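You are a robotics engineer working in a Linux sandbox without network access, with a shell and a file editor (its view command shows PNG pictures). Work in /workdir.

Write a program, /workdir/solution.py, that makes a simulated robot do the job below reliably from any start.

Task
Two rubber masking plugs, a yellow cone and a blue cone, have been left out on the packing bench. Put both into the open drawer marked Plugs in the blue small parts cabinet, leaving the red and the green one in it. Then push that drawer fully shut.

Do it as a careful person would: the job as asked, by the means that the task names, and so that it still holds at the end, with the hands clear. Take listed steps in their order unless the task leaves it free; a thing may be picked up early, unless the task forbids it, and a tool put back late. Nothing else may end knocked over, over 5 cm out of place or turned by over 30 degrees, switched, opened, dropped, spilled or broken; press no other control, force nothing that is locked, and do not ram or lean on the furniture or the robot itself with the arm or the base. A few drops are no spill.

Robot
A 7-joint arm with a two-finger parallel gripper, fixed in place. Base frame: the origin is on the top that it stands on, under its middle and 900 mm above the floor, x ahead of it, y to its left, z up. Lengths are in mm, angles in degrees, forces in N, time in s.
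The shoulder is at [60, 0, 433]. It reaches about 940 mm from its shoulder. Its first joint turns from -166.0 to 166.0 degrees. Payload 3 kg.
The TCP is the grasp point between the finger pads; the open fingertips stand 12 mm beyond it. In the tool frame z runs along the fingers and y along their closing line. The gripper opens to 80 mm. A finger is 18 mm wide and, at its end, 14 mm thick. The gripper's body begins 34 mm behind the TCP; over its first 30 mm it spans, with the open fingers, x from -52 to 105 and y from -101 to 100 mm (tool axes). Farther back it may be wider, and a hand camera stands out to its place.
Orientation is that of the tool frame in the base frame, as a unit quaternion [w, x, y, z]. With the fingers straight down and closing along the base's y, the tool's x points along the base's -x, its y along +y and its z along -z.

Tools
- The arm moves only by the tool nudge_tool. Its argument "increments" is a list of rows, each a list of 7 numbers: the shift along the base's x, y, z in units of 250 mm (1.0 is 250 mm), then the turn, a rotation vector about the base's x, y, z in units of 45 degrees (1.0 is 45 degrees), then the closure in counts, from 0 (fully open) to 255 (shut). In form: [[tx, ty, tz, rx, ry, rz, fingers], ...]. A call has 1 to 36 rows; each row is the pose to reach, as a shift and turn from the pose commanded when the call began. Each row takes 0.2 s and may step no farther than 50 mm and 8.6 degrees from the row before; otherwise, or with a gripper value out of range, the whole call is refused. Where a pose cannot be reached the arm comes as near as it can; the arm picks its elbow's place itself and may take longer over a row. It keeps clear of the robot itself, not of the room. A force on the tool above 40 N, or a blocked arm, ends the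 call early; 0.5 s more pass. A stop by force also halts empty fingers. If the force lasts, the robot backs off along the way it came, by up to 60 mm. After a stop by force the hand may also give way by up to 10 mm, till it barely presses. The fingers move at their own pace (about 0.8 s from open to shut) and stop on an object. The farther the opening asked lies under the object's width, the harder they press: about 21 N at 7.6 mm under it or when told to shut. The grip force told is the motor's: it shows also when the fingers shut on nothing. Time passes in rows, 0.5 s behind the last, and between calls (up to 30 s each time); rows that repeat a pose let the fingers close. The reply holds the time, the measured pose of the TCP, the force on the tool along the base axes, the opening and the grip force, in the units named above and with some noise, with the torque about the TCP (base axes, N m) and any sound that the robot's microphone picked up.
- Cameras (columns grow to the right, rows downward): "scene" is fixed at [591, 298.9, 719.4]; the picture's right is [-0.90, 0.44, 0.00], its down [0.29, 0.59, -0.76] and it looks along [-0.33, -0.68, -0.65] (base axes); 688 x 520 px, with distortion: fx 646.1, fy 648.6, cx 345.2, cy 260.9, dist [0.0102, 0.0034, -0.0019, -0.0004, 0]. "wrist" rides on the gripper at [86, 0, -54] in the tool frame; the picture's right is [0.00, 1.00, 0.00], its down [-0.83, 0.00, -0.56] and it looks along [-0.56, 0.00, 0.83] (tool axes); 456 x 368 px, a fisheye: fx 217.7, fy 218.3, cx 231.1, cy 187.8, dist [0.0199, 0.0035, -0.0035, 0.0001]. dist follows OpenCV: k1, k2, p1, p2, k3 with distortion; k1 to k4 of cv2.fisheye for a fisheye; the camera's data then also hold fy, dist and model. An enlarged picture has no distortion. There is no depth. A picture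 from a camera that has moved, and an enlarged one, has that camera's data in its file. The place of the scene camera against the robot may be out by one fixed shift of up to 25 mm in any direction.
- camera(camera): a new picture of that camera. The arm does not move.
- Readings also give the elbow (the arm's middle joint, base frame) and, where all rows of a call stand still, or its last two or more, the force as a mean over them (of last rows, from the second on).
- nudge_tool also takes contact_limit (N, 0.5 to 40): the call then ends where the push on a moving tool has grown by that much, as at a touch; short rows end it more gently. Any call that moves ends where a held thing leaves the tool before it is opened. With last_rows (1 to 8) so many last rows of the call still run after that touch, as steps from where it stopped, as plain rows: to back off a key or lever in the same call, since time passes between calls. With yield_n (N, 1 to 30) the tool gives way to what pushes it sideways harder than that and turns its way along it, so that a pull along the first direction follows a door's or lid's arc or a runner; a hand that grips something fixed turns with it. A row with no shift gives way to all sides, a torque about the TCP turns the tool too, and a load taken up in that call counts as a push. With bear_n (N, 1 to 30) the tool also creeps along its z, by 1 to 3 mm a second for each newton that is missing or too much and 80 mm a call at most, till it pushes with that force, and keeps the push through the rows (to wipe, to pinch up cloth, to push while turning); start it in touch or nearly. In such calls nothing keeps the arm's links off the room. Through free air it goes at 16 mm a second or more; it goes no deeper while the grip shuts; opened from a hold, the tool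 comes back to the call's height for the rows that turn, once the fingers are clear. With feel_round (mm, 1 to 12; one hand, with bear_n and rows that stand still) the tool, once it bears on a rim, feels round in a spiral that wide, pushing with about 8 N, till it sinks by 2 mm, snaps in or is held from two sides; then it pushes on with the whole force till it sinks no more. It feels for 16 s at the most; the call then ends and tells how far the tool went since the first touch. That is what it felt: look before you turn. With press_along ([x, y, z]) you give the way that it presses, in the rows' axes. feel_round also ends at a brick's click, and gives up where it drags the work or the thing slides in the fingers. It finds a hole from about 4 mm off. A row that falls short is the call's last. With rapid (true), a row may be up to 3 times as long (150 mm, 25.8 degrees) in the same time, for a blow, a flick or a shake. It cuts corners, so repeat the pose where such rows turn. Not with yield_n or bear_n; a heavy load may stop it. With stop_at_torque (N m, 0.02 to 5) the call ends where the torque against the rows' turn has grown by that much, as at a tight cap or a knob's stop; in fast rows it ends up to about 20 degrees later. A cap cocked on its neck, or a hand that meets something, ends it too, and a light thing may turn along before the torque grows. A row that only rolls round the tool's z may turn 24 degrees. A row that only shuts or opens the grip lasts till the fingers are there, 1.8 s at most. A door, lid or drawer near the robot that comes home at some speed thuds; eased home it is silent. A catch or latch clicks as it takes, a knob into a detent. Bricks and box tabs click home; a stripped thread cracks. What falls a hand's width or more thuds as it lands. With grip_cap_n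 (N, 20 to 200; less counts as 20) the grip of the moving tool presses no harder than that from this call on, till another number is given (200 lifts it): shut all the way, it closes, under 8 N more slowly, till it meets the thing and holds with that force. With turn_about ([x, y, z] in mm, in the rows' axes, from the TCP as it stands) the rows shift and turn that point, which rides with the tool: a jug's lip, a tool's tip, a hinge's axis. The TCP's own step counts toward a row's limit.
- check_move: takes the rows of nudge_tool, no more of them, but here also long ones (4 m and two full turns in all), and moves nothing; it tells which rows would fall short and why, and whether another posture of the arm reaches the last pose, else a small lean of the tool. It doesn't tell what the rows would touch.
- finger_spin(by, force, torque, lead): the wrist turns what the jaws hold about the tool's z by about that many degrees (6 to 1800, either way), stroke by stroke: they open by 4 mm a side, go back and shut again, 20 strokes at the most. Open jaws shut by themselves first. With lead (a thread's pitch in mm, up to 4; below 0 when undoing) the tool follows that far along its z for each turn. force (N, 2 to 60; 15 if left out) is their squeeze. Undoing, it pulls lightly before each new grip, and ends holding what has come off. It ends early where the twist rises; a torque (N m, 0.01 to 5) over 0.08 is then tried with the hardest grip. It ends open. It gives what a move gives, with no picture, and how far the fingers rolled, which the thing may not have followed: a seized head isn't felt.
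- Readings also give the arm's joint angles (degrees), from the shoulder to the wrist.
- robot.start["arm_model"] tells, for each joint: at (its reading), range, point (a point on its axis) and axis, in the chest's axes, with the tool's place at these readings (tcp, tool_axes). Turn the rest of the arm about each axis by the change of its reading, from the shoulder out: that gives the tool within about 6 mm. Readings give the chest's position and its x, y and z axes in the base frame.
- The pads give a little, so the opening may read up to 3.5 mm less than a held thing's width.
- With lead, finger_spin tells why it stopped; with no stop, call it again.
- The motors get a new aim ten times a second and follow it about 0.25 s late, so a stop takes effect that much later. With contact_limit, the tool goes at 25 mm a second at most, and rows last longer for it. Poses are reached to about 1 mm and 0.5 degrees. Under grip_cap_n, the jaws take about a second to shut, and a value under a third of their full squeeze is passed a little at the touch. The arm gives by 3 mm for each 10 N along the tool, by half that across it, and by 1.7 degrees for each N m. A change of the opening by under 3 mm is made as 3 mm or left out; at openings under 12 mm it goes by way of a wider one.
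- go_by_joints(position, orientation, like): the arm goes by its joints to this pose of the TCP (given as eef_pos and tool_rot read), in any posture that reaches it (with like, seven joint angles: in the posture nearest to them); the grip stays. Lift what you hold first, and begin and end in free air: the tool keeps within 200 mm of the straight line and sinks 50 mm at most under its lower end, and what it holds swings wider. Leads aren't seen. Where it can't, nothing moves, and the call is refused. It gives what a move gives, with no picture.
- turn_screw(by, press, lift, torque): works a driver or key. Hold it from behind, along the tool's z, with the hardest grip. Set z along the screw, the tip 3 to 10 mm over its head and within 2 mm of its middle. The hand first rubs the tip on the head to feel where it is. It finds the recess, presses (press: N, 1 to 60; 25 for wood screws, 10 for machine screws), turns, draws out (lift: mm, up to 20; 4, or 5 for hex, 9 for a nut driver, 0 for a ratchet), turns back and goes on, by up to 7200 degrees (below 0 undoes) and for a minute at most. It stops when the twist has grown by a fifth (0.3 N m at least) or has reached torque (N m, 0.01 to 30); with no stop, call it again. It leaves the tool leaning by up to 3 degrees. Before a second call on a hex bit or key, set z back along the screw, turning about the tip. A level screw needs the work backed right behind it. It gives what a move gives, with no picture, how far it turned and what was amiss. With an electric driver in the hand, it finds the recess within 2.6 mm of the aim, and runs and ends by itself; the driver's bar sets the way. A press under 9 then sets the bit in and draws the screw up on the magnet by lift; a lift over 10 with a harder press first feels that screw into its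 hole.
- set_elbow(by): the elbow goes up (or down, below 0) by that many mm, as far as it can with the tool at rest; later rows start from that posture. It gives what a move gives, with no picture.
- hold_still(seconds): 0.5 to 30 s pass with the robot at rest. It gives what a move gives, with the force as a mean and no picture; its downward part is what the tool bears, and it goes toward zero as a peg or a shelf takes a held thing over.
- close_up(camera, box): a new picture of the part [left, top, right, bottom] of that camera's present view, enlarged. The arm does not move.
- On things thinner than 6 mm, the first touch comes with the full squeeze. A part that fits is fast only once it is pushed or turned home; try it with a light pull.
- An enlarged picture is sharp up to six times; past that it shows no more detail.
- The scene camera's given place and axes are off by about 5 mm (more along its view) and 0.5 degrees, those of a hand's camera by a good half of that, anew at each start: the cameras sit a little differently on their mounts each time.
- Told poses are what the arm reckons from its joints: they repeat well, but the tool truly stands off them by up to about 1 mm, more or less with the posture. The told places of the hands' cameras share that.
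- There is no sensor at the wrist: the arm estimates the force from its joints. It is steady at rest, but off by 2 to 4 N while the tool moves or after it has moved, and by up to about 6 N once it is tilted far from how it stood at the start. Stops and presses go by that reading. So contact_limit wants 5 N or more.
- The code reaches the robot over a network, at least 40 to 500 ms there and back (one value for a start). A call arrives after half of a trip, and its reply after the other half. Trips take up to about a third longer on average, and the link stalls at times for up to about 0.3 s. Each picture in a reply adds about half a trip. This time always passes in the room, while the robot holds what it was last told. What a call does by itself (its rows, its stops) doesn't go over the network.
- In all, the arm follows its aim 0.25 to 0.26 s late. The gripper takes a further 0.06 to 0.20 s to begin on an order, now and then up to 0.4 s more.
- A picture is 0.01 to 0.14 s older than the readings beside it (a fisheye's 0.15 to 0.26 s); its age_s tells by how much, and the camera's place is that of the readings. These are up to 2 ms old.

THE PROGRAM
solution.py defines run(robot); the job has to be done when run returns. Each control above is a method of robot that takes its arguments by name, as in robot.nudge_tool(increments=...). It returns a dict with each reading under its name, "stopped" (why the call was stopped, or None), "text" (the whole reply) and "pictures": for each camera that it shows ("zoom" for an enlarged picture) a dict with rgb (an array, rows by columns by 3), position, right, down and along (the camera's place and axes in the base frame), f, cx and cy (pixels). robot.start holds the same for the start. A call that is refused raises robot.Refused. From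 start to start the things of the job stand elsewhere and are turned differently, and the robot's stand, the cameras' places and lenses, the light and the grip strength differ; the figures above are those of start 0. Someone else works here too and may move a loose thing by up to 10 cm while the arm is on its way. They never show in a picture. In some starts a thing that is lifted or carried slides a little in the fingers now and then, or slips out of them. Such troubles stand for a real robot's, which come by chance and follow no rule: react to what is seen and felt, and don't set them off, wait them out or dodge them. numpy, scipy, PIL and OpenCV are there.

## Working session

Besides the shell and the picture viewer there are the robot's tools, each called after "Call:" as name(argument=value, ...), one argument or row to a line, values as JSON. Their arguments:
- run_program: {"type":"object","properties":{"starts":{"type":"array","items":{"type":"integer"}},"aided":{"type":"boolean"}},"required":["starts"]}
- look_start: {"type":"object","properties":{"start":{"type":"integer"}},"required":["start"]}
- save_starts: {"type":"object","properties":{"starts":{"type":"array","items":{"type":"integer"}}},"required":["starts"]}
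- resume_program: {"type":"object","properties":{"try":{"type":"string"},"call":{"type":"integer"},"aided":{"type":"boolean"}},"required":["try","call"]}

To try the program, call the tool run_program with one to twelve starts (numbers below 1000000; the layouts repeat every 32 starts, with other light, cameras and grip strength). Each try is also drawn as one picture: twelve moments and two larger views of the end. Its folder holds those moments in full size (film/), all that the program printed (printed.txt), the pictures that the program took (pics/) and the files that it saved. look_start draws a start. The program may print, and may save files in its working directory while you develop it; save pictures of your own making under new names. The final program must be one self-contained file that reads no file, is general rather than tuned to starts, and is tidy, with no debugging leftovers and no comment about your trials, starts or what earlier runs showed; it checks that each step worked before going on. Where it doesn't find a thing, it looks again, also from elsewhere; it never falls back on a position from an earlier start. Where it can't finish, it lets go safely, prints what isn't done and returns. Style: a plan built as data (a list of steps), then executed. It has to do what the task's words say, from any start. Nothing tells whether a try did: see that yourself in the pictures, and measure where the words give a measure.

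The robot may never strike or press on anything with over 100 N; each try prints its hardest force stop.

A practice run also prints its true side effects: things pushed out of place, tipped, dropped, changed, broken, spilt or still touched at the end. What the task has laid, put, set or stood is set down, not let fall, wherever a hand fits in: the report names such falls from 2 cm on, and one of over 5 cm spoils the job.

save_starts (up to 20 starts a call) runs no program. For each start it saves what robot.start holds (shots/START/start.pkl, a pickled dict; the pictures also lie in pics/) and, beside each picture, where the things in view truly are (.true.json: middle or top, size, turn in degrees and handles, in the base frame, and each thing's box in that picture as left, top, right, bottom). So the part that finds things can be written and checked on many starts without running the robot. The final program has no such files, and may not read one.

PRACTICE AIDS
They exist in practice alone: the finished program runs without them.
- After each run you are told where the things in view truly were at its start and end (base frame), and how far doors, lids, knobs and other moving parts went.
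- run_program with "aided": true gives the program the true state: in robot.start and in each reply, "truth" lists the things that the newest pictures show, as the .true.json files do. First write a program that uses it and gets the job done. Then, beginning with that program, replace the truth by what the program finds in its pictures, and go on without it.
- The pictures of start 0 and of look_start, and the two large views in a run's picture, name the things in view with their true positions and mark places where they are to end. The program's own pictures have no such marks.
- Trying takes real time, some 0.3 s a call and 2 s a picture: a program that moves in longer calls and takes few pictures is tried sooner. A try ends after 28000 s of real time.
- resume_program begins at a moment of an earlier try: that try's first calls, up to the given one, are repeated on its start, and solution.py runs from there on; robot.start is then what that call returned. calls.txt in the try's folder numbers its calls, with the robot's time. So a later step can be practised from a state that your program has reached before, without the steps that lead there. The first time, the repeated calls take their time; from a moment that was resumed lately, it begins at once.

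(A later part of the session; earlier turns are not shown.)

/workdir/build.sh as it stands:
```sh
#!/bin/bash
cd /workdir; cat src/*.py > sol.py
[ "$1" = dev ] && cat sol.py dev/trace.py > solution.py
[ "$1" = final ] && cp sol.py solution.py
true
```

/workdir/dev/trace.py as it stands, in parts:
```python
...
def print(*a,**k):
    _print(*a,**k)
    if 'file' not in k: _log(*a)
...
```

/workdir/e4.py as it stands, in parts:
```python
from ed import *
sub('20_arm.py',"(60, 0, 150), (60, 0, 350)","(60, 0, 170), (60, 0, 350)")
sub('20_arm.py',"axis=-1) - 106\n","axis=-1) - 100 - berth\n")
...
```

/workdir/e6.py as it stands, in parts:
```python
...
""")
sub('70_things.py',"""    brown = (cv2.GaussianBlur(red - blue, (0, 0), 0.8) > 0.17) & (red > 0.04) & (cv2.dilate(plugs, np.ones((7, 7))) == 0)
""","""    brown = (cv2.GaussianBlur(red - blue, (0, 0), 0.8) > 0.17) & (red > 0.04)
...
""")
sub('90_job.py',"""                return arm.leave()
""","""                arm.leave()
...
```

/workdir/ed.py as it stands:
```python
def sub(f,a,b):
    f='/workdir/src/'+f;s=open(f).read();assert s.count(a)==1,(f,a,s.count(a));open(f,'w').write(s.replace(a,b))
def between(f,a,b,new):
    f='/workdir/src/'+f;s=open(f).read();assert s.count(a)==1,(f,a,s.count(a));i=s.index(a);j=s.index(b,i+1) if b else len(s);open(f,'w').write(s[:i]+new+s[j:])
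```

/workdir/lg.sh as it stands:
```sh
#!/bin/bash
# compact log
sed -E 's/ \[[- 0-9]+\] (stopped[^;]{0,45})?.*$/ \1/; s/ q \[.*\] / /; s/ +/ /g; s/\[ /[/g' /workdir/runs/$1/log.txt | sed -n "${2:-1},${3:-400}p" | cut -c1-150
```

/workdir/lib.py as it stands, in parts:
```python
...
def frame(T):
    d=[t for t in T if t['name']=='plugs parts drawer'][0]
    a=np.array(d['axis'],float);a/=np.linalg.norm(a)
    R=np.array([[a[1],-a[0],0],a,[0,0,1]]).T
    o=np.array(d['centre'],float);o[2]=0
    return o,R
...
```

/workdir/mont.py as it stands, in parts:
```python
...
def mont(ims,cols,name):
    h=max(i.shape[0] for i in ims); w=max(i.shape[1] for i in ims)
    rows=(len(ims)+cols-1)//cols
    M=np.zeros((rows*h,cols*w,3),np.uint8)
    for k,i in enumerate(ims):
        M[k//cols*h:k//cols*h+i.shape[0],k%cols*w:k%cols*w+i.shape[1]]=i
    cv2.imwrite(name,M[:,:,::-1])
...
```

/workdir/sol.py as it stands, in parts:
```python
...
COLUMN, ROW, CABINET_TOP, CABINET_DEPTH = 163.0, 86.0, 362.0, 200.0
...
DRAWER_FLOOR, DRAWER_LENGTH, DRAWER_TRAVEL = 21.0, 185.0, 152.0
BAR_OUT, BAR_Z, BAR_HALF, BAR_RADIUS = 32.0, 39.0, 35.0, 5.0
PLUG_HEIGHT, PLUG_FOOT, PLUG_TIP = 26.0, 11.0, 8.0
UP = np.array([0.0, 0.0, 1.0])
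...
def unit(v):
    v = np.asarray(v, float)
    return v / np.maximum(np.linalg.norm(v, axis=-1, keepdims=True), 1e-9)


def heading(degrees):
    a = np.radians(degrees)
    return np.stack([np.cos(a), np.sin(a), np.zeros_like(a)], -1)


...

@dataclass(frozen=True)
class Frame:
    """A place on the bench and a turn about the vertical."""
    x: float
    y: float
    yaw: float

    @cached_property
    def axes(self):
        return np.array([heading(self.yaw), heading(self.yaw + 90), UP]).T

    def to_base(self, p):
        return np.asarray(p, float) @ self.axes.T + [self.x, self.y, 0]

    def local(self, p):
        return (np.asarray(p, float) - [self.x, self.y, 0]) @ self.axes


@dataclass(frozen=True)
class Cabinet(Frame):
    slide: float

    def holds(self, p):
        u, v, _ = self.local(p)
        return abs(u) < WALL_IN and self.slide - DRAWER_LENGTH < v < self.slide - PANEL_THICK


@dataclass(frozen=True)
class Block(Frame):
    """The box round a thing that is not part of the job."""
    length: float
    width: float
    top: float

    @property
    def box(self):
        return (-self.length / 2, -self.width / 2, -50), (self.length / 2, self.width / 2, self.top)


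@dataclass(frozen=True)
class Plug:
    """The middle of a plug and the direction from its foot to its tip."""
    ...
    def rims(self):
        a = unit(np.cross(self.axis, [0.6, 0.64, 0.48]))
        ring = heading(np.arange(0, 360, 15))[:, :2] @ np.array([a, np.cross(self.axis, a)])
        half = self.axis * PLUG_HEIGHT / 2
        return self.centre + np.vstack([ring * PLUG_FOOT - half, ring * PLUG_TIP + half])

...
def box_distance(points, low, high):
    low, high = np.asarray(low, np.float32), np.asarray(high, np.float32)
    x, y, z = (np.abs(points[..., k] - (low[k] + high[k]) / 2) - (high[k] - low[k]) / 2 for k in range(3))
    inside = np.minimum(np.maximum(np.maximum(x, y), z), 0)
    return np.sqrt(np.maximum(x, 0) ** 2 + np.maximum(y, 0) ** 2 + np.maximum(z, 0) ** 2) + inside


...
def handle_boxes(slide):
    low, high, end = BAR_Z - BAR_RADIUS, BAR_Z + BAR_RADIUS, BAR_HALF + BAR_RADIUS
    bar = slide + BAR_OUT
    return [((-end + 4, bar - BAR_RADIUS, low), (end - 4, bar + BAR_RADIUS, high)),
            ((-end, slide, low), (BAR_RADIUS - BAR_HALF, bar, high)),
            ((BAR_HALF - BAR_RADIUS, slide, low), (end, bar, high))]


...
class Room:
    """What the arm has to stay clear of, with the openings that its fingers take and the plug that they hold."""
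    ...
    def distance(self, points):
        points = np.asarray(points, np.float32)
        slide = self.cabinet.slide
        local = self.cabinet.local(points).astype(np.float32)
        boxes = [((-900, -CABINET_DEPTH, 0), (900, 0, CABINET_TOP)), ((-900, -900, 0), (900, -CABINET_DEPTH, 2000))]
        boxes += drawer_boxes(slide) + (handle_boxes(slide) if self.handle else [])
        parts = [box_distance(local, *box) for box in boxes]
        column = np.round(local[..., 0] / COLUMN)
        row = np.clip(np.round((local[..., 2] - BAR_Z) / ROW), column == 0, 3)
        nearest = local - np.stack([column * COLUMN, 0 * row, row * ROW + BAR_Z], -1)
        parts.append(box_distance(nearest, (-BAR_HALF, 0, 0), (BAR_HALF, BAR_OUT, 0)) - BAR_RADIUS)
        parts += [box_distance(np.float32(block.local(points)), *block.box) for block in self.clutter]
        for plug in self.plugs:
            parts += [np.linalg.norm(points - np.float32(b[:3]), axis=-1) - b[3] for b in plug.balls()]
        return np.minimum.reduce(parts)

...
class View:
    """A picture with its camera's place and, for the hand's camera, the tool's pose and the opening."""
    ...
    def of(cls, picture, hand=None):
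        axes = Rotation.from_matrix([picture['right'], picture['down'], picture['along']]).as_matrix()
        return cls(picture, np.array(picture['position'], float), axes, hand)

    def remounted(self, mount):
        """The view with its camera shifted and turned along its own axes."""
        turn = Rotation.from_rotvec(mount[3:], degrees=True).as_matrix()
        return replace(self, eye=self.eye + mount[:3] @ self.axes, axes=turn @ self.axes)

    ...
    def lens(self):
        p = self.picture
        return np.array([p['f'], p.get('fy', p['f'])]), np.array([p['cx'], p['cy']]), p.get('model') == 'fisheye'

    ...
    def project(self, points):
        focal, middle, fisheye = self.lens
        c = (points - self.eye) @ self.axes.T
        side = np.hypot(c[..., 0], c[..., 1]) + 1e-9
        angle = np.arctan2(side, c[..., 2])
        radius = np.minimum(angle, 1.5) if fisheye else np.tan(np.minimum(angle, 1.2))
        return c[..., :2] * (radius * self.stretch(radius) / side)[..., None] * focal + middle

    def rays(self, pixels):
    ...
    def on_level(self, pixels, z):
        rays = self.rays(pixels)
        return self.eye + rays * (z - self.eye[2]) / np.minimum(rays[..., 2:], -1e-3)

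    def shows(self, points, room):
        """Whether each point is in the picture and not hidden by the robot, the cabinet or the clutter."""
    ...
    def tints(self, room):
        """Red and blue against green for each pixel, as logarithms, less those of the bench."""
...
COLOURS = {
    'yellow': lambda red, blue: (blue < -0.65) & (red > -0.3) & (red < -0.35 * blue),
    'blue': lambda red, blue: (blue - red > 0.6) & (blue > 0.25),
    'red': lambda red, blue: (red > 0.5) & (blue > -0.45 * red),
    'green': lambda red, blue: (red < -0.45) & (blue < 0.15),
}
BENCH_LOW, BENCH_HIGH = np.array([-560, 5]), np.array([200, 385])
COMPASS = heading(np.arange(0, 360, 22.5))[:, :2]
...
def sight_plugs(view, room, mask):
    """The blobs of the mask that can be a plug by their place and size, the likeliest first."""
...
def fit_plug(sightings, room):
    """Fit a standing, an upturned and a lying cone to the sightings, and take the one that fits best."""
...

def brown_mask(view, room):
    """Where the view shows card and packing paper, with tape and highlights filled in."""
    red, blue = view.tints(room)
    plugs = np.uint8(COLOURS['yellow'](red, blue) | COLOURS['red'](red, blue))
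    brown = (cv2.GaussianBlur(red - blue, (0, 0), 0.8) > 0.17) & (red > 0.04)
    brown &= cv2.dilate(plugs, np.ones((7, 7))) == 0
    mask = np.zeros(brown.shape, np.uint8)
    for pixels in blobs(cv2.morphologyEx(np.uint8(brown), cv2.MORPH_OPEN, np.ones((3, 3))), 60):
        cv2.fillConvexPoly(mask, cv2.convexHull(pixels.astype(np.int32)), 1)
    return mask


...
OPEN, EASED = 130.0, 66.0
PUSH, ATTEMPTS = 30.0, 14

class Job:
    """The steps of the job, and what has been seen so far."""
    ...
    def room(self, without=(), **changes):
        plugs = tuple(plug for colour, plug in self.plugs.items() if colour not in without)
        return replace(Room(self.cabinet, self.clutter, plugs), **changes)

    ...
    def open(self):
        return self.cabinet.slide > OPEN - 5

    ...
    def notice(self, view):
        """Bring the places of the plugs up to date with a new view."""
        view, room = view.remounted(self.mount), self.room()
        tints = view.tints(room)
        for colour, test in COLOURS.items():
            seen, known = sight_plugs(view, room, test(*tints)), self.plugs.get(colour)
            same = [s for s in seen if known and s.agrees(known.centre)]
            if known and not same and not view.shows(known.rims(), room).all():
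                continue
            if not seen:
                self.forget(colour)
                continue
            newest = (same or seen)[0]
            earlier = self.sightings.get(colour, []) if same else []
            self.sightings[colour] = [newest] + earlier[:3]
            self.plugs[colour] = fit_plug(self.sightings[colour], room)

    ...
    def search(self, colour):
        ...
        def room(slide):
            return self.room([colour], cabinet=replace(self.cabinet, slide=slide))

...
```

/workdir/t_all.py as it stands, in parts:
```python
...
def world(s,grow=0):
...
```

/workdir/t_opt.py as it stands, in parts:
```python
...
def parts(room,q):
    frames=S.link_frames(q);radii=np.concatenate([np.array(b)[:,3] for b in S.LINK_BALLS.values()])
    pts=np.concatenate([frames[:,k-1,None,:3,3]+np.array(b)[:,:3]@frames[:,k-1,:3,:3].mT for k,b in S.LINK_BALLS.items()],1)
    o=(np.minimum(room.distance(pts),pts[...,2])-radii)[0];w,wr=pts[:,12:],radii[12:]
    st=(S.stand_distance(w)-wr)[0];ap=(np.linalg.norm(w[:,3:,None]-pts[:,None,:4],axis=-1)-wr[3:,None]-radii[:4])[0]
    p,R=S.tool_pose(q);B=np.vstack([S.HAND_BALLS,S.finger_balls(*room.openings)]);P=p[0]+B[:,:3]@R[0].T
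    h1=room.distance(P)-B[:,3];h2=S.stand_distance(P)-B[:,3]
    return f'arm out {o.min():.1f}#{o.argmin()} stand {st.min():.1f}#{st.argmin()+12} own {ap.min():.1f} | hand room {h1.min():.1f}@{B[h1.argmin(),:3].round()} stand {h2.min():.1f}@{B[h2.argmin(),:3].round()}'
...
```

Call:
resume_program(
  try="030_start1024",
  call=37,
)

```text
start 1024: the program ran to its end; ended at 364 s after 139 calls; force stops 0; side effects: none; picture: runs/031_start1024/film.png
truly, at the start (base frame, mm): masking cone middle [159.0, -74.0, 13.0], turned -170.0 degrees; parts plugs top [513.0, -245.0, 21.0], turned 180.0 degrees; masking cone middle [365.0, -154.0, 13.0], turned 130.0 degrees; plugs parts drawer middle [513.0, -211.0, 40.0], slid to 130.0 (shut 0.0, open 152.0); packing paper wad middle [532.0, 35.0, 21.0]; sample box middle [221.0, 20.0, 22.0], turned 170.0 degrees; size five parts drawer middle [513.0, -341.0, 298.0], slid to 0.0 (shut 0.0, open 152.0); masking cone middle [516.0, -204.0, 34.0], turned -180.0 degrees; rivets parts drawer middle [513.0, -341.0, 212.0], slid to 0.0 (shut 0.0, open 152.0); size six parts drawer middle [350.0, -341.0, 298.0], slid to 0.0 (shut 0.0, open 152.0)
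truly, at the end (base frame, mm): plugs parts drawer middle [513.0, -341.0, 40.0], slid to -0.0 (shut 0.0, open 152.0); packing paper wad middle [532.0, 35.0, 21.0]; rivets parts drawer middle [513.0, -341.0, 212.0], slid to 0.0 (shut 0.0, open 152.0); clips parts drawer middle [513.0, -341.0, 126.0], slid to 0.0 (shut 0.0, open 152.0); size five parts drawer middle [513.0, -341.0, 298.0], slid to 0.0 (shut 0.0, open 152.0); ties parts drawer middle [350.0, -341.0, 126.0], slid to 0.0 (shut 0.0, open 152.0); size six parts drawer middle [350.0, -341.0, 298.0], slid to 0.0 (shut 0.0, open 152.0); circlips parts drawer middle [676.0, -341.0, 212.0], slid to 0.0 (shut 0.0, open 152.0); lamps parts drawer middle [676.0, -341.0, 126.0], slid to 0.0 (shut 0.0, open 152.0); sample box middle [221.0, 20.0, 22.0], turned 170.0 degrees; shims parts drawer middle [350.0, -341.0, 40.0], slid to 0.0 (shut 0.0, open 152.0); size four parts drawer middle [676.0, -341.0, 298.0], slid to 0.0 (shut 0.0, open 152.0); small hex bolt middle [515.0, -415.0, 283.0], turned -169.0 degrees; caps parts drawer middle [676.0, -341.0, 40.0], slid to 0.0 (shut 0.0, open 152.0); shipping carton middle [810.0, -10.0, 50.0], turned 180.0 degrees; steel shim middle [352.0, -416.0, 22.0], turned -172.0 degrees
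truly, parts that move: plugs parts drawer slides from 0 (shut) to 152 (open) mm: 130 at the start, -0 to 130 on the way, -0 at the end; size five parts drawer slides from 0 (shut) to 152 (open) mm: 0 at the start, 0 to 0 on the way, 0 at the end; rivets parts drawer slides from 0 (shut) to 152 (open) mm: 0 at the start, 0 to 0 on the way, 0 at the end; size six parts drawer slides from 0 (shut) to 152 (open) mm: 0 at the start, 0 to 0 on the way, 0 at the end; pins parts drawer slides from 0 (shut) to 152 (open) mm: 0 at the start, 0 to 0 on the way, 0 at the end; size four parts drawer slides from 0 (shut) to 152 (open) mm: 0 at the start, 0 to 0 on the way, 0 at the end; clips parts drawer slides from 0 (shut) to 152 (open) mm: 0 at the start, 0 to 0 on the way, 0 at the end; circlips parts drawer slides from 0 (shut) to 152 (open) mm: 0 at the start, 0 to 0 on the way, 0 at the end
done: find the cabinet and the plugs
  setback: the blue plug is not between the fingers
done: put the blue plug into the drawer
done: make room beside it
  setback: a move was stopped (the held thing left the tool; the commanded pose is now the measured one)
done: put the yellow plug into the drawer
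done: see that the plugs are in the drawer
done: push the drawer shut
```

```bash
cd /workdir; ./lg.sh 031_start1024 | grep -v '^find_cl\|^fit_cab\|^measure\|^spot' | sed -E 's/ [yrg]\[[^]]*\](\[[^]]*\])?x[0-9]//g' | sed -n '1,52p' | cut -c1-150
```

```text
 1 nudge [493.9 -73. 480.2] w 80.1 F [2.2, 1.0, 0.6] 
 see b[-202.5 29.2 13. ]x1
 see b[-203.3 28.3 13. ]x2
 see b[-203.1 28.3 13. ]x3
 see b[-202. 29.8 13. ]x4
 see b[-201.1 30.4 13. ]x4
done: find the cabinet and the plugs
plan_grasp gap 6.3 m -8 [-200.9 33.1 24.1] ypr [122. 33. 22.] s 130 n 1/10 5s
 16 nudge [-223.9 86.4 111.5] w 35.8 F [0.5, 1.7, 0.7] 
 see b[-201.1 30.3 13. ]x4
 18 nudge [-201.2 71.9 49.4] w 35.8 F [1.2, 1.1, 0.5] 
 see b[-201.1 30.9 13. ]x4
 20 nudge [-200.6 33.6 24.5] w 35.8 F [0.4, 0.3, 1.3] 
 21 nudge [-200.3 36.6 28.3] w 0.0 F [0.6, 5.6, 16.0] 
 22 nudge [-224.8 83.4 108.4] w 0.0 F [0.3, 3.1, -0.9] 
 setback: the blue plug is not between the fingers
 26 nudge [-20.2 200.1 190.2] w 79.5 F [0.3, -0.7, 0.7] 
 see b[-205.2 19.3 9.5][-0.5 0.9 -0.1]x1
 see b[-207.9 22.7 13. ]x2
 see
 see b[-207.2 27.5 13. ]x1
plan_grasp gap 6.2 m -7 [-208.2 33. 17.3] ypr [104. 33. 6.] s 131 n 2/10 5s
 39 nudge [-208. 80.6 106.6] w 36.1 F [1.6, 0.7, -0.8] 
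 see b[-207.7 26.8 13. ]x2
 41 nudge [-208.7 74.7 38. ] w 36.1 F [0.5, 1.8, 1.9] 
 see b[-207.9 26.1 13. ]x3
 43 nudge [-207.9 33.5 17.8] w 36.1 F [0.7, 0.8, 1.7] 
 44 nudge [-208. 33.3 17.6] w 15.4 F [0.5, 0.9, 1.6] 
 45 nudge [-207.9 80.6 107. ] w 15.4 F [-0.1, 1.5, 1.8] 
plan_relay gap 14.6 m 8 [-156.9 195.4 20.9] ypr [60. 23. 0.] s 131 n 1/8 1s
 48 nudge [-157.5 195.9 22.2] w 15.4 F [-0.5, 1.1, 2.0] stopped in row 8: the force on the tool changed by a
 49 nudge [-156.8 195.7 22.2] w 21.3 F [-0.2, 0.8, 1.2] 
 50 nudge [-156.8 205.3 113.8] w 21.3 F [0.0, 0.8, -0.9] 
plan_grasp gap 10.4 m 12 [-160. 190. 22.8] ypr [0. -0. 0.] s 131 n 2/7 1s
 53 nudge [-159.8 190.3 105.8] w 36.4 F [0.0, -0.4, -0.9] 
 see b[-161.9 187. 9.5][0.5 0.8 -0.1]x1
plan_grasp gap 9.4 m 8 [-161.6 187.8 17.4] ypr [68. 15. 0.] s 131 n 2/8 1s
 see b[-161.4 186.7 9.5][0.5 0.8 -0.1]x2
 59 nudge [-157.8 196.6 55. ] w 36.4 F [0.2, 0.5, 1.1] 
 see b[-161.3 186.7 9.5][0.5 0.8 -0.1]x3
 61 nudge [-161.8 187.8 18.2] w 36.4 F [0.6, 0.1, 0.5] 
 62 nudge [-161.8 187.9 18.1] w 17.9 F [0.5, 0.1, 0.6] 
 63 nudge [-158.3 196.7 112.2] w 17.9 F [1.0, 0.0, 0.1] 
plan_stowing gap 4.5 m 11 [-10.7 99. 42.4] ypr [90. -0. -0.] s 131 n 1/10 0s
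 65 nudge [-11.2 99.3 62.6] w 17.9 F [-0.3, 1.7, 1.3] 
 66 nudge [-10.3 98.7 42.8] w 17.9 F [-1.9, 0.5, 4.6] 
 67 nudge [-10.2 98.7 42.8] w 23.8 F [-0.5, -0.2, 1.8] 
 68 nudge [-10.8 119.1 144.7] w 23.8 F [-0.3, 0.5, -0.5] 
 72 nudge [0.3 160.4 170.4] w 80.1 F [0.7, 1.4, -0.5] 
 see b[-7.8 103.8 30.5][0.1 1. -0.1]x1
done: put the blue plug into the drawer
plan_sweep gap 3.5 m 13 [25.2 101.7 41.5] ypr [90. 0. -0.] s 131 n 2/9 0s
```

```bash
cd /workdir; cat > t_fit.py <<'E'
import sys,pickle,cv2,numpy as np,sol as S
from dataclasses import replace
np.set_printoptions(precision=1,suppress=True)
def load(run):
    d=pickle.load(open(f'runs/{run}/shots.pkl','rb'));cab=S.Cabinet(*d['cab'],130.)
    return cab,[S.View.of(s['pic'],s['hand']).remounted(d['mount']) for s in d['shots']]
def tile(view,room,at,col,plug=None,h=24,z=5):
    m=S.COLOURS[col](*view.tints(room));c=view.project(at).astype(int)
    im=view.picture['rgb'].astype(float);im=np.pad(im,((h,h),(h,h),(0,0)));m=np.pad(m,h);c=np.clip(c,0,[455,367])
    im=im[c[1]:c[1]+2*h,c[0]:c[0]+2*h];m=m[c[1]:c[1]+2*h,c[0]:c[0]+2*h]
    im=(255*(im/max(im.max(),1))**0.7).astype(np.uint8);im=cv2.resize(im,None,fx=z,fy=z,interpolation=cv2.INTER_NEAREST)
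    cs,_=cv2.findContours(cv2.resize(np.uint8(m),None,fx=z,fy=z,interpolation=cv2.INTER_NEAREST),cv2.RETR_LIST,cv2.CHAIN_APPROX_NONE);cv2.drawContours(im,cs,-1,(255,0,255),1)
    if plug: cv2.polylines(im,[cv2.convexHull(np.int32((view.project(plug.rims())-c+h+.5)*z))],True,(0,255,0),1)
    return im
if __name__=='__main__':
    cab,views=load(sys.argv[1]);room=S.Room(cab);at=cab.to_base([-205,22,10]);ims=[];sig=[]
    for k in range(int(sys.argv[2]),int(sys.argv[3])):
        v=views[k];seen=S.sight_plugs(v,room,S.COLOURS['blue'](*v.tints(room)))
        p=S.fit_plug(seen[:1],room) if seen else None
        print(k,len(seen),p and (cab.local(p.centre),p.axis@cab.axes))
        im=tile(v,room,at,'blue',p,h=26);cv2.putText(im,str(k),(4,18),0,.6,(255,255,0),2);ims.append(im)
    from mont import mont;mont(ims,5,'v/a.png')
E
python t_fit.py 031_start1024 0 13
```

```text
0 1 (array([-202. ,   29.8,   13. ]), array([0., 0., 1.]))
1 1 (array([-202.2,   23.3,   13. ]), array([0., 0., 1.]))
2 1 (array([-200.5,   30.3,    9.5]), array([ 0.5,  0.9, -0.1]))
3 1 (array([-196.9,   35.8,   13. ]), array([0., 0., 1.]))
4 1 (array([-201.7,   30.8,   13. ]), array([0., 0., 1.]))
5 1 (array([-201. ,   25.5,    9.5]), array([ 0.5,  0.9, -0.1]))
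6 1 (array([-200.5,   23.3,    9.5]), array([ 0.6,  0.8, -0.1]))
7 1 (array([-205.1,   19.2,    9.5]), array([-0.5,  0.9, -0.1]))
8 1 (array([-208.2,   21.2,    9.5]), array([-0.4, -0.9, -0.1]))
9 0 None
10 1 (array([-207.7,   27.6,   13. ]), array([0., 0., 1.]))
11 1 (array([-208.6,   20.4,    9.5]), array([ 0.3,  0.9, -0.1]))
12 1 (array([-207.9,   14.1,    9.5]), array([ 0.4,  0.9, -0.1]))
```

View /workdir/v/a.png

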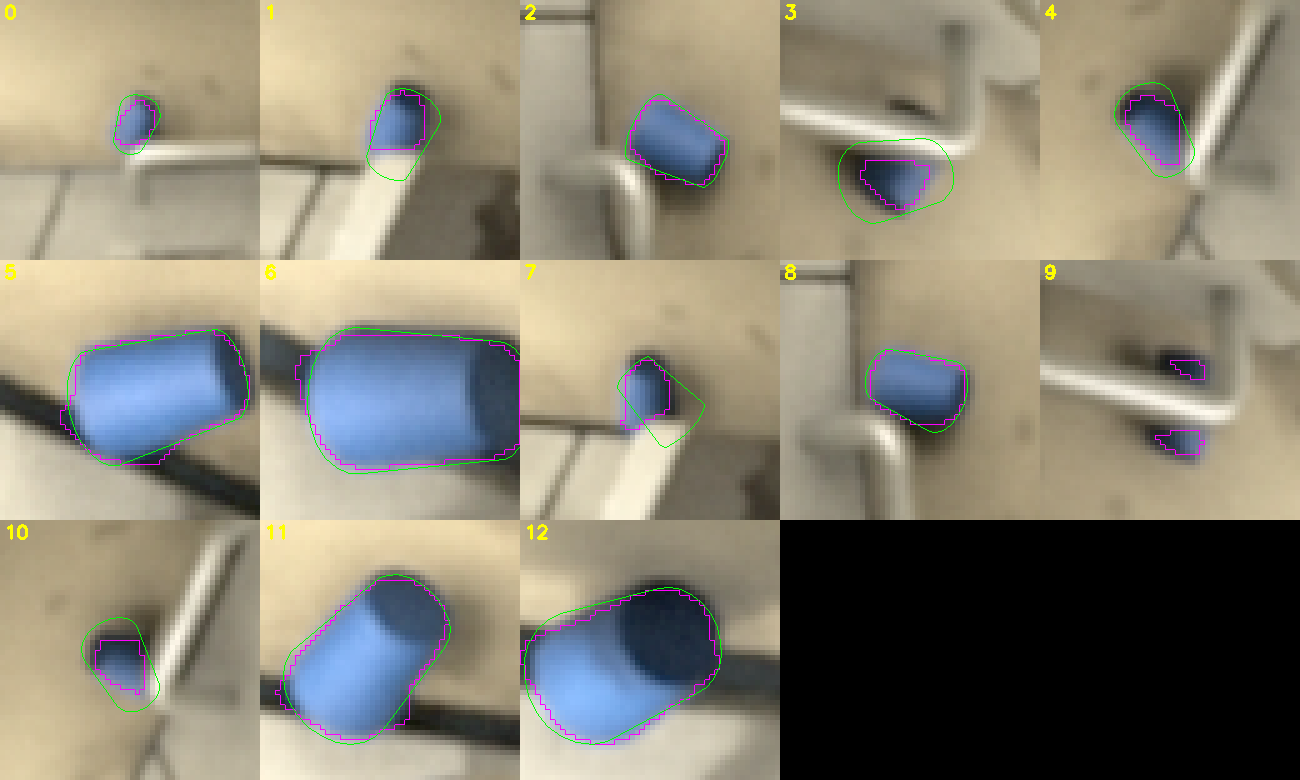

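```bash
cd /workdir; cp sol.py sol_old.py; cat ed.py; python - <<'E'
from ed import *
sub('20_arm.py','''@dataclass(frozen=True)
class Room:''','''def shut_handle_distance(local):
    """Distance to the nearest handle of the shut drawers, for points in the cabinet frame."""
    column = np.round(local[..., 0] / COLUMN)
    row = np.clip(np.round((local[..., 2] - BAR_Z) / ROW), column == 0, 3)
    nearest = local - np.stack([column * COLUMN, 0 * row, row * ROW + BAR_Z], -1)
    return box_distance(nearest, (-BAR_HALF, 0, 0), (BAR_HALF, BAR_OUT, 0)) - BAR_RADIUS


@dataclass(frozen=True)
class Room:''')
sub('20_arm.py','''        parts = [box_distance(local, *box) for box in boxes]
        column = np.round(local[..., 0] / COLUMN)
        row = np.clip(np.round((local[..., 2] - BAR_Z) / ROW), column == 0, 3)
        nearest = local - np.stack([column * COLUMN, 0 * row, row * ROW + BAR_Z], -1)
        parts.append(box_distance(nearest, (-BAR_HALF, 0, 0), (BAR_HALF, BAR_OUT, 0)) - BAR_RADIUS)
''','''        parts = [box_distance(local, *box) for box in boxes] + [shut_handle_distance(local)]
''')
between('70_things.py','@dataclass(frozen=True)\nclass Sighting','def brown_mask','''@dataclass(frozen=True)
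class Sighting:
    """A blob of a plug's colour, the plug's middle if it rests on the floor, and where its outline is uncut."""
    view: View
    pixels: np.ndarray
    place: np.ndarray
    floor: float
    uncut: np.ndarray

    def agrees(self, p):
        ray = unit(self.place - self.view.eye)
        return np.linalg.norm(np.cross(p - self.view.eye, ray)) < 11

    def misfit(self, points, margin, shift):
        """How far the outline of the points overshoots the blob, in pixels; shift is the view's error in mm."""
        scale = self.view.lens[0][0] / np.linalg.norm(self.place - self.view.eye)
        outline = ((self.view.project(points) + scale * shift) @ COMPASS.T).max(0)
        return (outline - (self.pixels @ COMPASS.T).max(0) - margin)[self.uncut]


def blobs(mask, least):
    count, labels, stats, _ = cv2.connectedComponentsWithStats(mask.astype(np.uint8))
    return [np.argwhere(labels == k)[:, ::-1] for k in range(1, count) if stats[k, cv2.CC_STAT_AREA] >= least]


def in_plain_sight(view, points, room):
    """Whether the view shows each point with not even a handle in front of it."""
    sight = room.cabinet.local(np.linspace(points, view.eye, 120))
    handles = [shut_handle_distance(sight), *(box_distance(sight, *box) for box in handle_boxes(room.cabinet.slide))]
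    return view.shows(points, room) & (np.min(handles, (0, 1)) > 0)


def sight_plugs(view, room, mask):
    """The blobs of the mask that can be a plug by their place and size, the likeliest first."""
    found = []
    for pixels in blobs(mask, 12):
        for floor in (DRAWER_FLOOR, 0.0):
            place = view.on_level(pixels.mean(0), floor + PLUG_HEIGHT / 2)
            local = room.cabinet.local(place)[:2]
            on_bench = (BENCH_LOW < local).all() and (local < BENCH_HIGH).all() and not room.cabinet.holds(place)
            if not (room.cabinet.holds(place) if floor else on_bench):
                continue
            rims = Plug(place, UP).rims()
            outline = cv2.convexHull(view.project(rims).astype(np.float32))
            size = len(pixels) / max(cv2.contourArea(outline), 1)
            if 0.2 < size < 1.8 and view.shows(np.vstack([rims, place]), room).mean() > 0.2:
                beside = view.rays(pixels[(pixels @ COMPASS.T).argmax(0)] + 3 * COMPASS)
                uncut = in_plain_sight(view, view.eye + beside * (np.linalg.norm(place - view.eye) - 8), room)
                found.append((abs(np.log(size)), Sighting(view, pixels, place, floor, uncut)))
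                break
    return [sighting for _, sighting in sorted(found, key=lambda f: f[0])]


def fit_plug(sightings):
    """Fit a standing, an upturned and a lying cone to the sightings, and take the one that fits best."""
    first, fits = sightings[0], []
    slope = (PLUG_FOOT - PLUG_TIP) / PLUG_HEIGHT

    def standing(x):
        return Plug(np.r_[x[:2], first.floor + PLUG_HEIGHT / 2], UP)

    def upturned(x):
        return replace(standing(x), axis=-UP)

    def lying(x):
        return Plug(np.r_[x[:2], first.floor + (PLUG_FOOT + PLUG_TIP) / 2], unit(heading(10 * x[3]) - slope * UP))

    for shape, turn, doubt in [(standing, 0, 1), (upturned, 0, 2)] + [(lying, turn, 1.7) for turn in (0, 9, 18, 27)]:
        def misfit(x):
            rims = shape(x).rims()
            return np.concatenate([s.misfit(rims, x[2], shift) for s, shift in zip(sightings, x[4:].reshape(-1, 2))]
                                  + [[x[2] - 0.8, (x[3] - turn) / 50], (x[:2] - first.place[:2]) / 15, x[4:] * SHIFT])

        fit = least_squares(misfit, np.r_[first.place[:2], 0.8, turn, np.zeros(2 * len(sightings))],
                            loss='soft_l1', f_scale=0.8, max_nfev=30)
        fits.append((doubt * (fit.cost / len(fit.fun) + 0.04), shape(fit.x)))
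    global FITS; FITS = [f[0] for f in fits]
    return min(fits, key=lambda f: f[0])[1]
SHIFT = 1.0


''')
sub('90_job.py','fit_plug(self.sightings[colour], room)','fit_plug(self.sightings[colour])')
sub('90_job.py','not view.shows(known.rims(), room).all()','not in_plain_sight(view, known.rims(), room).all()')
E
./build.sh; grep -n -A3 '^SHIFT' sol.py | head -8
cat > t_replay.py <<'E'
import sys,glob,pickle,re,time,numpy as np,sol as N,sol_old as O
from multiprocessing import Pool
np.set_printoptions(precision=1,suppress=True)
def replay(S,run):
    d=pickle.load(open(f'runs/{run}/shots.pkl','rb'));j=S.Job.__new__(S.Job)
    j.cabinet=S.Cabinet(*d['cab'],130.);j.mount=d['mount'];j.plugs={};j.sightings={};out=[]
    m=re.search(r'find_clutter (.*)',open(f'runs/{run}/log.txt').read());j.clutter=tuple(S.Block(*b) for b in eval(m.group(1)))
    keep={c:S.COLOURS[c] for c in ('yellow','blue')};S.COLOURS.clear();S.COLOURS.update(keep)
    for s in d['shots'][:-1][:45]:
        before={c:id(p) for c,p in j.plugs.items()};old=dict(j.plugs)
        j.notice(S.View.of(s['pic'],s['hand']))
        out.append({c:(j.cabinet.local(p.centre),p.axis@j.cabinet.axes,len(j.sightings[c]),p.centre) for c,p in j.plugs.items() if before.get(c)!=id(p)})
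    return out
def go(a): return replay(*((O,N)[a[0]],a[1]))
if __name__=='__main__':
    runs=[f.split('/')[1] for p in ('022','023','024','025','027','031') for f in sorted(glob.glob(f'runs/{p}*/shots.pkl'))]
    k=int(sys.argv[1]);t=time.time()
    with Pool() as P: r=P.map(go,[(k,x) for x in runs],1)
    pickle.dump(dict(zip(runs,r)),open(f'replay{k}.pkl','wb'));print(len(runs),time.time()-t)
E
nproc; export OMP_NUM_THREADS=1 OPENBLAS_NUM_THREADS=1; python t_replay.py 0; python t_replay.py 1
```

```text
def sub(f,a,b):
    f='/workdir/src/'+f;s=open(f).read();assert s.count(a)==1,(f,a,s.count(a));open(f,'w').write(s.replace(a,b))
def between(f,a,b,new):
    f='/workdir/src/'+f;s=open(f).read();assert s.count(a)==1,(f,a,s.count(a));i=s.index(a);j=s.index(b,i+1) if b else len(s);open(f,'w').write(s[:i]+new+s[j:])
941:SHIFT = 1.0
942-
943-
944-def brown_mask(view, room):
2
37 91.79040956497192
37 111.50110197067261
```

```bash
cd /workdir; cat > t_cmp.py <<'E'
import pickle,sys,numpy as np
from t_all import world
np.set_printoptions(precision=1,suppress=True)
A,B=(pickle.load(open(f'replay{k}.pkl','rb')) for k in (0,1))
err={0:[],1:[]};lines=[]
for run in A:
    pl=world(int(run.split('start')[1])%32)[2];gone=set()
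    for k,(a,b) in enumerate(zip(A[run],B[run])):
        for c,t in zip(('yellow','blue'),pl):
            for w,x in enumerate((a,b)):
                if c in x and x[c][0][2]<20:
                    e=np.linalg.norm((x[c][3]-t.centre)[:2])
                    if e>15 and x[c][2]>1: gone.add(c)
                    if e<15 and c not in gone: err[w].append((e,x[c][1][2]<.7,x[c][2]))
            if c in a and c in b and a[c][2]>1 and ((a[c][1][2]>.7)!=(b[c][1][2]>.7) or np.linalg.norm(a[c][0]-b[c][0])>3.5):
                lines.append(f'{run[:3]}_{run[9:]} {k} {c[0]} old {a[c][0]} x{a[c][2]} new {b[c][0]} {b[c][1] if b[c][1][2]<.7 else ""} x{b[c][2]}')
for w in (0,1):
    e=np.array(err[w])
    print('on'[w],[(n,len(x),x[:,0].mean().round(2).item(),np.percentile(x[:,0],97).round(1).item(),int(x[:,1].sum())) for n in (1,2,3,4) for x in [e[e[:,2]==n]]])
print(len(lines));print('\n'.join(lines[:int(sys.argv[1])]))
E
python t_cmp.py 40
```

```text
o [(1, 73, 2.12, 4.0, 0), (2, 73, 2.05, 4.0, 0), (3, 73, 1.65, 3.0, 0), (4, 479, 1.58, 2.9, 0)]
n [(1, 73, 2.13, 4.0, 0), (2, 73, 2.05, 3.7, 0), (3, 73, 1.65, 2.8, 0), (4, 479, 1.53, 2.9, 0)]
17
023_21 15 y old [-124.9  346.9   13. ] x3 new [-125.   349.1    9.5] [-0.   1.  -0.1] x3
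023_23 13 y old [-45.  166.9  13. ] x3 new [-44.6 167.6   9.5] [-0.8  0.6 -0.1] x3
023_23 14 y old [-44.6 166.8  13. ] x4 new [-44.7 167.6   9.5] [-0.8  0.6 -0.1] x4
023_25 18 y old [ 10.7 107.1  34. ] x2 new [  9.7 106.   30.5] [ 0.1 -1.  -0.1] x2
025_155 22 b old [-310.2  348.5    9.5] x4 new [-306.4  348.8   13. ]  x4
025_155 38 b old [-306.5  350.1   13. ] x4 new [-312.4  351.3    9.5] [-1.   0.3 -0.1] x4
025_155 42 b old [-306.8  350.3   13. ] x4 new [-312.7  351.5    9.5] [-1.   0.3 -0.1] x4
027_1010 15 y old [-161.4  256.    13. ] x4 new [-162.9  257.1    9.5] [-0.4  0.9 -0.1] x4
031_1024 2 b old [-202.3   29.2   13. ] x3 new [-203.    27.5    9.5] [-0.6 -0.8 -0.1] x3
031_1024 3 b old [-202.    30.2   13. ] x4 new [-203.3   28.8    9.5] [-0.7 -0.7 -0.1] x4
031_1024 4 b old [-201.1   31.6   13. ] x4 new [-203.5   29.2    9.5] [-0.7 -0.7 -0.1] x4
031_1024 5 b old [-201.4   31.    13. ] x4 new [-203.7   28.     9.5] [-0.6 -0.8 -0.1] x4
031_1024 6 b old [-201.5   31.8   13. ] x4 new [-202.5   30.1    9.5] [ 0.6  0.8 -0.1] x4
031_1024 7 b old [-201.7   30.4   13. ] x4 new [-202.7   28.2    9.5] [ 0.5  0.8 -0.1] x4
031_1024 8 b old [-205.6   24.7   13. ] x4 new [-202.9   24.5    9.5] [ 0.5  0.9 -0.1] x4
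031_1024 11 b old [-207.7   26.9   13. ] x2 new [-208.5   22.2    9.5] [ 0.3  0.9 -0.1] x4
031_1024 12 b old [-207.8   25.8   13. ] x3 new [-208.7   22.7    9.5] [ 0.3  0.9 -0.1] x4
```

```bash
cd /workdir; export OMP_NUM_THREADS=1 OPENBLAS_NUM_THREADS=1; cat > t_ratio.py <<'E'
import glob,numpy as np,t_replay as T,sol as N
from t_all import world
from multiprocessing import Pool
def go(run):
    rec=[];f=N.fit_plug
    def g(s):
        p=f(s);F=np.array(N.FITS);rec.append((p.centre,len(s),F[2:].min()/1.7/F[0],F[1]/2/F[0],s[0].floor,np.linalg.norm(s[0].place-s[0].view.eye)));return p
    N.fit_plug=g;T.replay(N,run);N.fit_plug=f
    pl=world(int(run.split('start')[1])%32)[2]
    return [(run,min(np.linalg.norm((c-t.centre)[:2]) for t in pl)<6,*r) for c,*r in rec]
if __name__=='__main__':
    runs=[f.split('/')[1] for p in ('022','023','024','025','027','031') for f in sorted(glob.glob(f'runs/{p}*/shots.pkl'))]
    with Pool() as P: r=sum(P.map(go,runs,1),[])
    for n in (1,2,3,4):
        x=np.array([a[3] for a in r if a[1] and a[2]==n]);print('standing',n,len(x),np.percentile(x,[0,1,5,50]).round(2))
        x=np.array([a[3] for a in r if not a[1] and a[2]==n and a[5]==0]);print('  other',len(x),np.histogram(x,[0,.4,.59,.7,.8,.9,1,1.2,99])[0])
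E
python t_ratio.py
```

```text
standing 1 73 [1. 1. 1. 2.]
  other 29 [ 9  0  1  1  0  1  2 15]
standing 2 73 [1. 1. 1. 3.]
  other 27 [ 8  0  2  0  0  0  0 17]
standing 3 73 [1. 2. 2. 4.]
  other 20 [ 6  2  1  0  0  0  0 11]
standing 4 479 [1. 1. 2. 4.]
  other 75 [16  8  5  2  2  0  0 42]
```

```bash
cd /workdir; export OMP_NUM_THREADS=1 OPENBLAS_NUM_THREADS=1; sed -i 's/np.percentile(x,\[0,1,5,50\]).round(2))/np.percentile(x,[0,1,5,50]).round(2).tolist())/' t_ratio.py; cat >> t_ratio.py <<'E'
    print([(a[0][:3]+a[0][9:],a[1],a[2],round(a[3],2),round(a[6])) for a in r if a[5]==0 and .59<a[3]<1.05].__repr__().replace('np.float64','').replace('np.',''))
    x=np.array([a[3] for a in r if a[5]>0]);print('drawer',np.histogram(x,[0,.4,.59,.7,.8,.9,1,1.2,99])[0])
    x=np.array([a[4] for a in r if a[1]]);print('upturned',np.percentile(x,[0,1,5,50]).round(2).tolist())
E
python t_ratio.py | grep -v other
```

```text
standing 1 73 [0.86, 0.88, 0.98, 1.67]
standing 2 73 [1.04, 1.14, 1.45, 2.53]
standing 3 73 [1.35, 1.52, 1.83, 3.55]
standing 4 479 [0.85, 1.09, 1.62, 3.84]
[('02220', True_, 1, (1.02), 505), ('02321', True_, 1, (0.9), 513), ('02321', True_, 4, (1.0), 119), ('02321', True_, 4, (0.99), 174), ('02321', True_, 4, (0.85), 121), ('02323', False_, 4, (0.66), 179), ('02323', False_, 4, (0.85), 183), ('02323', False_, 4, (0.79), 130), ('02324', True_, 1, (0.86), 520), ('02330', True_, 1, (1.01), 526), ('02435', False_, 1, (0.99), 167), ('02438', True_, 1, (0.93), 604), ('025131', True_, 1, (0.89), 395), ('025147', True_, 1, (1.04), 517), ('025155', False_, 2, (0.65), 426), ('025155', False_, 3, (0.66), 427), ('025155', False_, 4, (0.66), 420), ('025155', False_, 4, (0.6), 427), ('025155', False_, 4, (0.62), 427), ('025155', False_, 4, (0.6), 428), ('0271000', False_,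 1, (1.0), 151), ('0271005', True_, 2, (1.04), 375), ('0271005', True_, 4, (0.99), 432), ('0271010', False_, 4, (0.78), 165), ('0271010', False_, 4, (0.84), 134), ('0311024', False_, 1, (0.77), 565), ('0311024', False_, 2, (0.69), 395), ('0311024', False_, 1, (0.65), 310)]
drawer [  9   0   0   0   1   1  10 193]
upturned [0.57, 0.9, 1.09, 2.01]
```

```bash
cd /workdir; python - <<'E'
from ed import *
between('70_things.py','    def lying(x):','def brown_mask','''    def lying(x):
        return Plug(np.r_[x[:2], first.floor + (PLUG_FOOT + PLUG_TIP) / 2], unit(heading(x[3]) - slope * UP))

    for shape, turn, doubt in [(standing, 0, 1), (upturned, 0, 2)] + [(lying, turn, 1.3) for turn in range(0, 360, 90)]:
        def misfit(x):
            rims = shape(x).rims()
            return np.concatenate([s.misfit(rims, x[2], shift) for s, shift in zip(sightings, x[4:].reshape(-1, 2))]
                                  + [(x[:2] - first.place[:2]) / 15, [x[2] - 0.8, (x[3] - turn) / 500], x[4:]])

        x = np.r_[first.place[:2], 0.8, turn, np.zeros(2 * len(sightings))]
        fit = least_squares(misfit, x, loss='soft_l1', f_scale=0.8, x_scale=1 + 9 * np.eye(len(x))[3], max_nfev=30)
        fits.append((doubt * (fit.cost / len(fit.fun) + 0.04), shape(fit.x)))
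    return min(fits, key=lambda f: f[0])[1]


''')
sub('90_job.py','PUSH, ATTEMPTS = 30.0, 14','PUSH, ATTEMPTS = 30.0, 20')
E
./build.sh dev; awk 'length>120' sol.py; export OMP_NUM_THREADS=1 OPENBLAS_NUM_THREADS=1; python t_replay.py 1; python t_cmp.py 0
```

```text
37 101.66547107696533
o [(1, 73, 2.12, 4.0, 0), (2, 73, 2.05, 4.0, 0), (3, 73, 1.65, 3.0, 0), (4, 479, 1.58, 2.9, 0)]
n [(1, 73, 2.13, 4.0, 0), (2, 73, 2.05, 3.7, 0), (3, 73, 1.65, 2.8, 0), (4, 479, 1.53, 2.9, 0)]
23
```

Call:
resume_program(
  try="030_start1024",
  call=37,
)

```text
start 1024: the program ran to its end; ended at 362 s after 133 calls; force stops 0; side effects: none; picture: runs/032_start1024/film.png
truly, at the start (base frame, mm): masking cone middle [159.0, -74.0, 13.0], turned -170.0 degrees; parts plugs top [513.0, -245.0, 21.0], turned 180.0 degrees; masking cone middle [365.0, -154.0, 13.0], turned 130.0 degrees; plugs parts drawer middle [513.0, -211.0, 40.0], slid to 130.0 (shut 0.0, open 152.0); packing paper wad middle [532.0, 35.0, 21.0]; sample box middle [221.0, 20.0, 22.0], turned 170.0 degrees; size five parts drawer middle [513.0, -341.0, 298.0], slid to 0.0 (shut 0.0, open 152.0); masking cone middle [516.0, -204.0, 34.0], turned -180.0 degrees; rivets parts drawer middle [513.0, -341.0, 212.0], slid to 0.0 (shut 0.0, open 152.0); size six parts drawer middle [350.0, -341.0, 298.0], slid to 0.0 (shut 0.0, open 152.0)
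truly, at the end (base frame, mm): plugs parts drawer middle [513.0, -341.0, 40.0], slid to -0.0 (shut 0.0, open 152.0); packing paper wad middle [532.0, 35.0, 21.0]; rivets parts drawer middle [513.0, -341.0, 212.0], slid to 0.0 (shut 0.0, open 152.0); clips parts drawer middle [513.0, -341.0, 126.0], slid to 0.0 (shut 0.0, open 152.0); size five parts drawer middle [513.0, -341.0, 298.0], slid to 0.0 (shut 0.0, open 152.0); ties parts drawer middle [350.0, -341.0, 126.0], slid to 0.0 (shut 0.0, open 152.0); size six parts drawer middle [350.0, -341.0, 298.0], slid to 0.0 (shut 0.0, open 152.0); circlips parts drawer middle [676.0, -341.0, 212.0], slid to 0.0 (shut 0.0, open 152.0); lamps parts drawer middle [676.0, -341.0, 126.0], slid to 0.0 (shut 0.0, open 152.0); sample box middle [221.0, 20.0, 22.0], turned 170.0 degrees; shims parts drawer middle [350.0, -341.0, 40.0], slid to 0.0 (shut 0.0, open 152.0); size four parts drawer middle [676.0, -341.0, 298.0], slid to 0.0 (shut 0.0, open 152.0); small hex bolt middle [515.0, -415.0, 283.0], turned -169.0 degrees; caps parts drawer middle [676.0, -341.0, 40.0], slid to 0.0 (shut 0.0, open 152.0); shipping carton middle [810.0, -10.0, 50.0], turned 180.0 degrees; steel shim middle [352.0, -416.0, 22.0], turned -172.0 degrees
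truly, parts that move: plugs parts drawer slides from 0 (shut) to 152 (open) mm: 130 at the start, -0 to 130 on the way, -0 at the end; size five parts drawer slides from 0 (shut) to 152 (open) mm: 0 at the start, 0 to 0 on the way, 0 at the end; rivets parts drawer slides from 0 (shut) to 152 (open) mm: 0 at the start, 0 to 0 on the way, 0 at the end; size six parts drawer slides from 0 (shut) to 152 (open) mm: 0 at the start, 0 to 0 on the way, 0 at the end; clips parts drawer slides from 0 (shut) to 152 (open) mm: 0 at the start, 0 to 0 on the way, 0 at the end; ties parts drawer slides from 0 (shut) to 152 (open) mm: 0 at the start, 0 to 0 on the way, 0 at the end; circlips parts drawer slides from 0 (shut) to 152 (open) mm: 0 at the start, 0 to 0 on the way, 0 at the end; lamps parts drawer slides from 0 (shut) to 152 (open) mm: 0 at the start, 0 to 0 on the way, 0 at the end
done: find the cabinet and the plugs
  setback: the hand met something on its way to the blue plug
done: put the blue plug into the drawer
done: make room beside it
  setback: the yellow plug is not between the fingers
done: put the yellow plug into the drawer
done: see that the plugs are in the drawer
done: push the drawer shut
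```

Call:
resume_program(
  try="030_start1024",
  call=139,
)

```text
start 1024: the program ran to its end; ended at 1013 s after 239 calls; force stops 1, the hardest at 42 N; side effects: none; picture: runs/033_start1024/film.png
truly, at the start (base frame, mm): masking cone middle [159.0, -74.0, 13.0], turned -170.0 degrees; parts plugs top [513.0, -245.0, 21.0], turned 180.0 degrees; masking cone middle [365.0, -154.0, 13.0], turned 130.0 degrees; plugs parts drawer middle [513.0, -211.0, 40.0], slid to 130.0 (shut 0.0, open 152.0); packing paper wad middle [532.0, 35.0, 21.0]; sample box middle [221.0, 20.0, 22.0], turned 170.0 degrees; size five parts drawer middle [513.0, -341.0, 298.0], slid to 0.0 (shut 0.0, open 152.0); masking cone middle [516.0, -204.0, 34.0], turned -180.0 degrees; rivets parts drawer middle [513.0, -341.0, 212.0], slid to 0.0 (shut 0.0, open 152.0); size six parts drawer middle [350.0, -341.0, 298.0], slid to 0.0 (shut 0.0, open 152.0)
truly, at the end (base frame, mm): masking cone middle [267.0, 5.0, 13.0], turned -43.0 degrees; parts plugs top [513.0, -245.0, 21.0], turned 180.0 degrees; masking cone middle [478.0, -174.0, 31.0], turned 179.0 degrees; plugs parts drawer middle [513.0, -211.0, 40.0], slid to 130.1 (shut 0.0, open 152.0); packing paper wad middle [532.0, 35.0, 21.0]; masking cone middle [516.0, -204.0, 34.0], turned -180.0 degrees; pins parts drawer middle [350.0, -341.0, 212.0], slid to 0.0 (shut 0.0, open 152.0); rivets parts drawer middle [513.0, -341.0, 212.0], slid to 0.0 (shut 0.0, open 152.0); size six parts drawer middle [350.0, -341.0, 298.0], slid to 0.0 (shut 0.0, open 152.0); size five parts drawer middle [513.0, -341.0, 298.0], slid to 0.0 (shut 0.0, open 152.0); sample box middle [221.0, 20.0, 22.0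], turned 170.0 degrees; ties parts drawer middle [350.0, -341.0, 126.0], slid to 0.0 (shut 0.0, open 152.0); masking cone middle [512.0, -285.0, 34.0], turned 177.0 degrees; clips parts drawer middle [513.0, -341.0, 126.0], slid to 0.0 (shut 0.0, open 152.0); shims parts drawer middle [350.0, -341.0, 40.0], slid to -0.0 (shut 0.0, open 152.0); springs parts drawer middle [187.0, -341.0, 212.0], slid to 0.0 (shut 0.0, open 152.0)
truly, parts that move: plugs parts drawer slides from 0 (shut) to 152 (open) mm: 130 at the start, 130 to 130.1 on the way, 130.1 at the end; size five parts drawer slides from 0 (shut) to 152 (open) mm: 0 at the start, 0 to 0 on the way, 0 at the end; rivets parts drawer slides from 0 (shut) to 152 (open) mm: 0 at the start, 0 to 0 on the way, 0 at the end; size six parts drawer slides from 0 (shut) to 152 (open) mm: 0 at the start, 0 to 0 on the way, 0 at the end; clips parts drawer slides from 0 (shut) to 152 (open) mm: 0 at the start, 0 to 0 on the way, 0 at the end; ties parts drawer slides from 0 (shut) to 152 (open) mm: 0 at the start, 0 to 0 on the way, 0 at the end; circlips parts drawer slides from 0 (shut) to 152 (open) mm: 0 at the start, 0 to 0 on the way, 0 at the end; lamps parts drawer slides from 0 (shut) to 152 (open) mm: 0 at the start, 0 to 0 on the way, 0 at the end
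done: find the cabinet and the plugs
done: put the blue plug into the drawer
done: make room beside it
  setback: the yellow plug is not between the fingers
  setback: the yellow plug is not between the fingers
  setback: the hand has no room to take the yellow plug
  setback: the hand has no room to take the yellow plug
  setback: the hand has no room to take the yellow plug
  setback: the hand has no room to take the yellow plug
  setback: the hand has no room to take the yellow plug
  setback: the hand has no room to take the yellow plug
  setback: the hand has no room to take the yellow plug
  setback: the hand has no room to take the yellow plug
  setback: the hand has no room to take the yellow plug
  setback: the hand has no room to take the yellow plug
  setback: the hand has no room to take the yellow plug
  setback: the hand has no room to take the yellow plug
  setback: the hand has no room to take the yellow plug
  setback: the hand has no room to take the yellow plug
  setback: the hand has no room to take the yellow plug
  setback: the hand has no room to take the yellow plug
  setback: the hand has no room to take the yellow plug
not done (the hand has no room to take the yellow plug): put the yellow plug into the drawer; see that the plugs are in the drawer; push the drawer shut
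```

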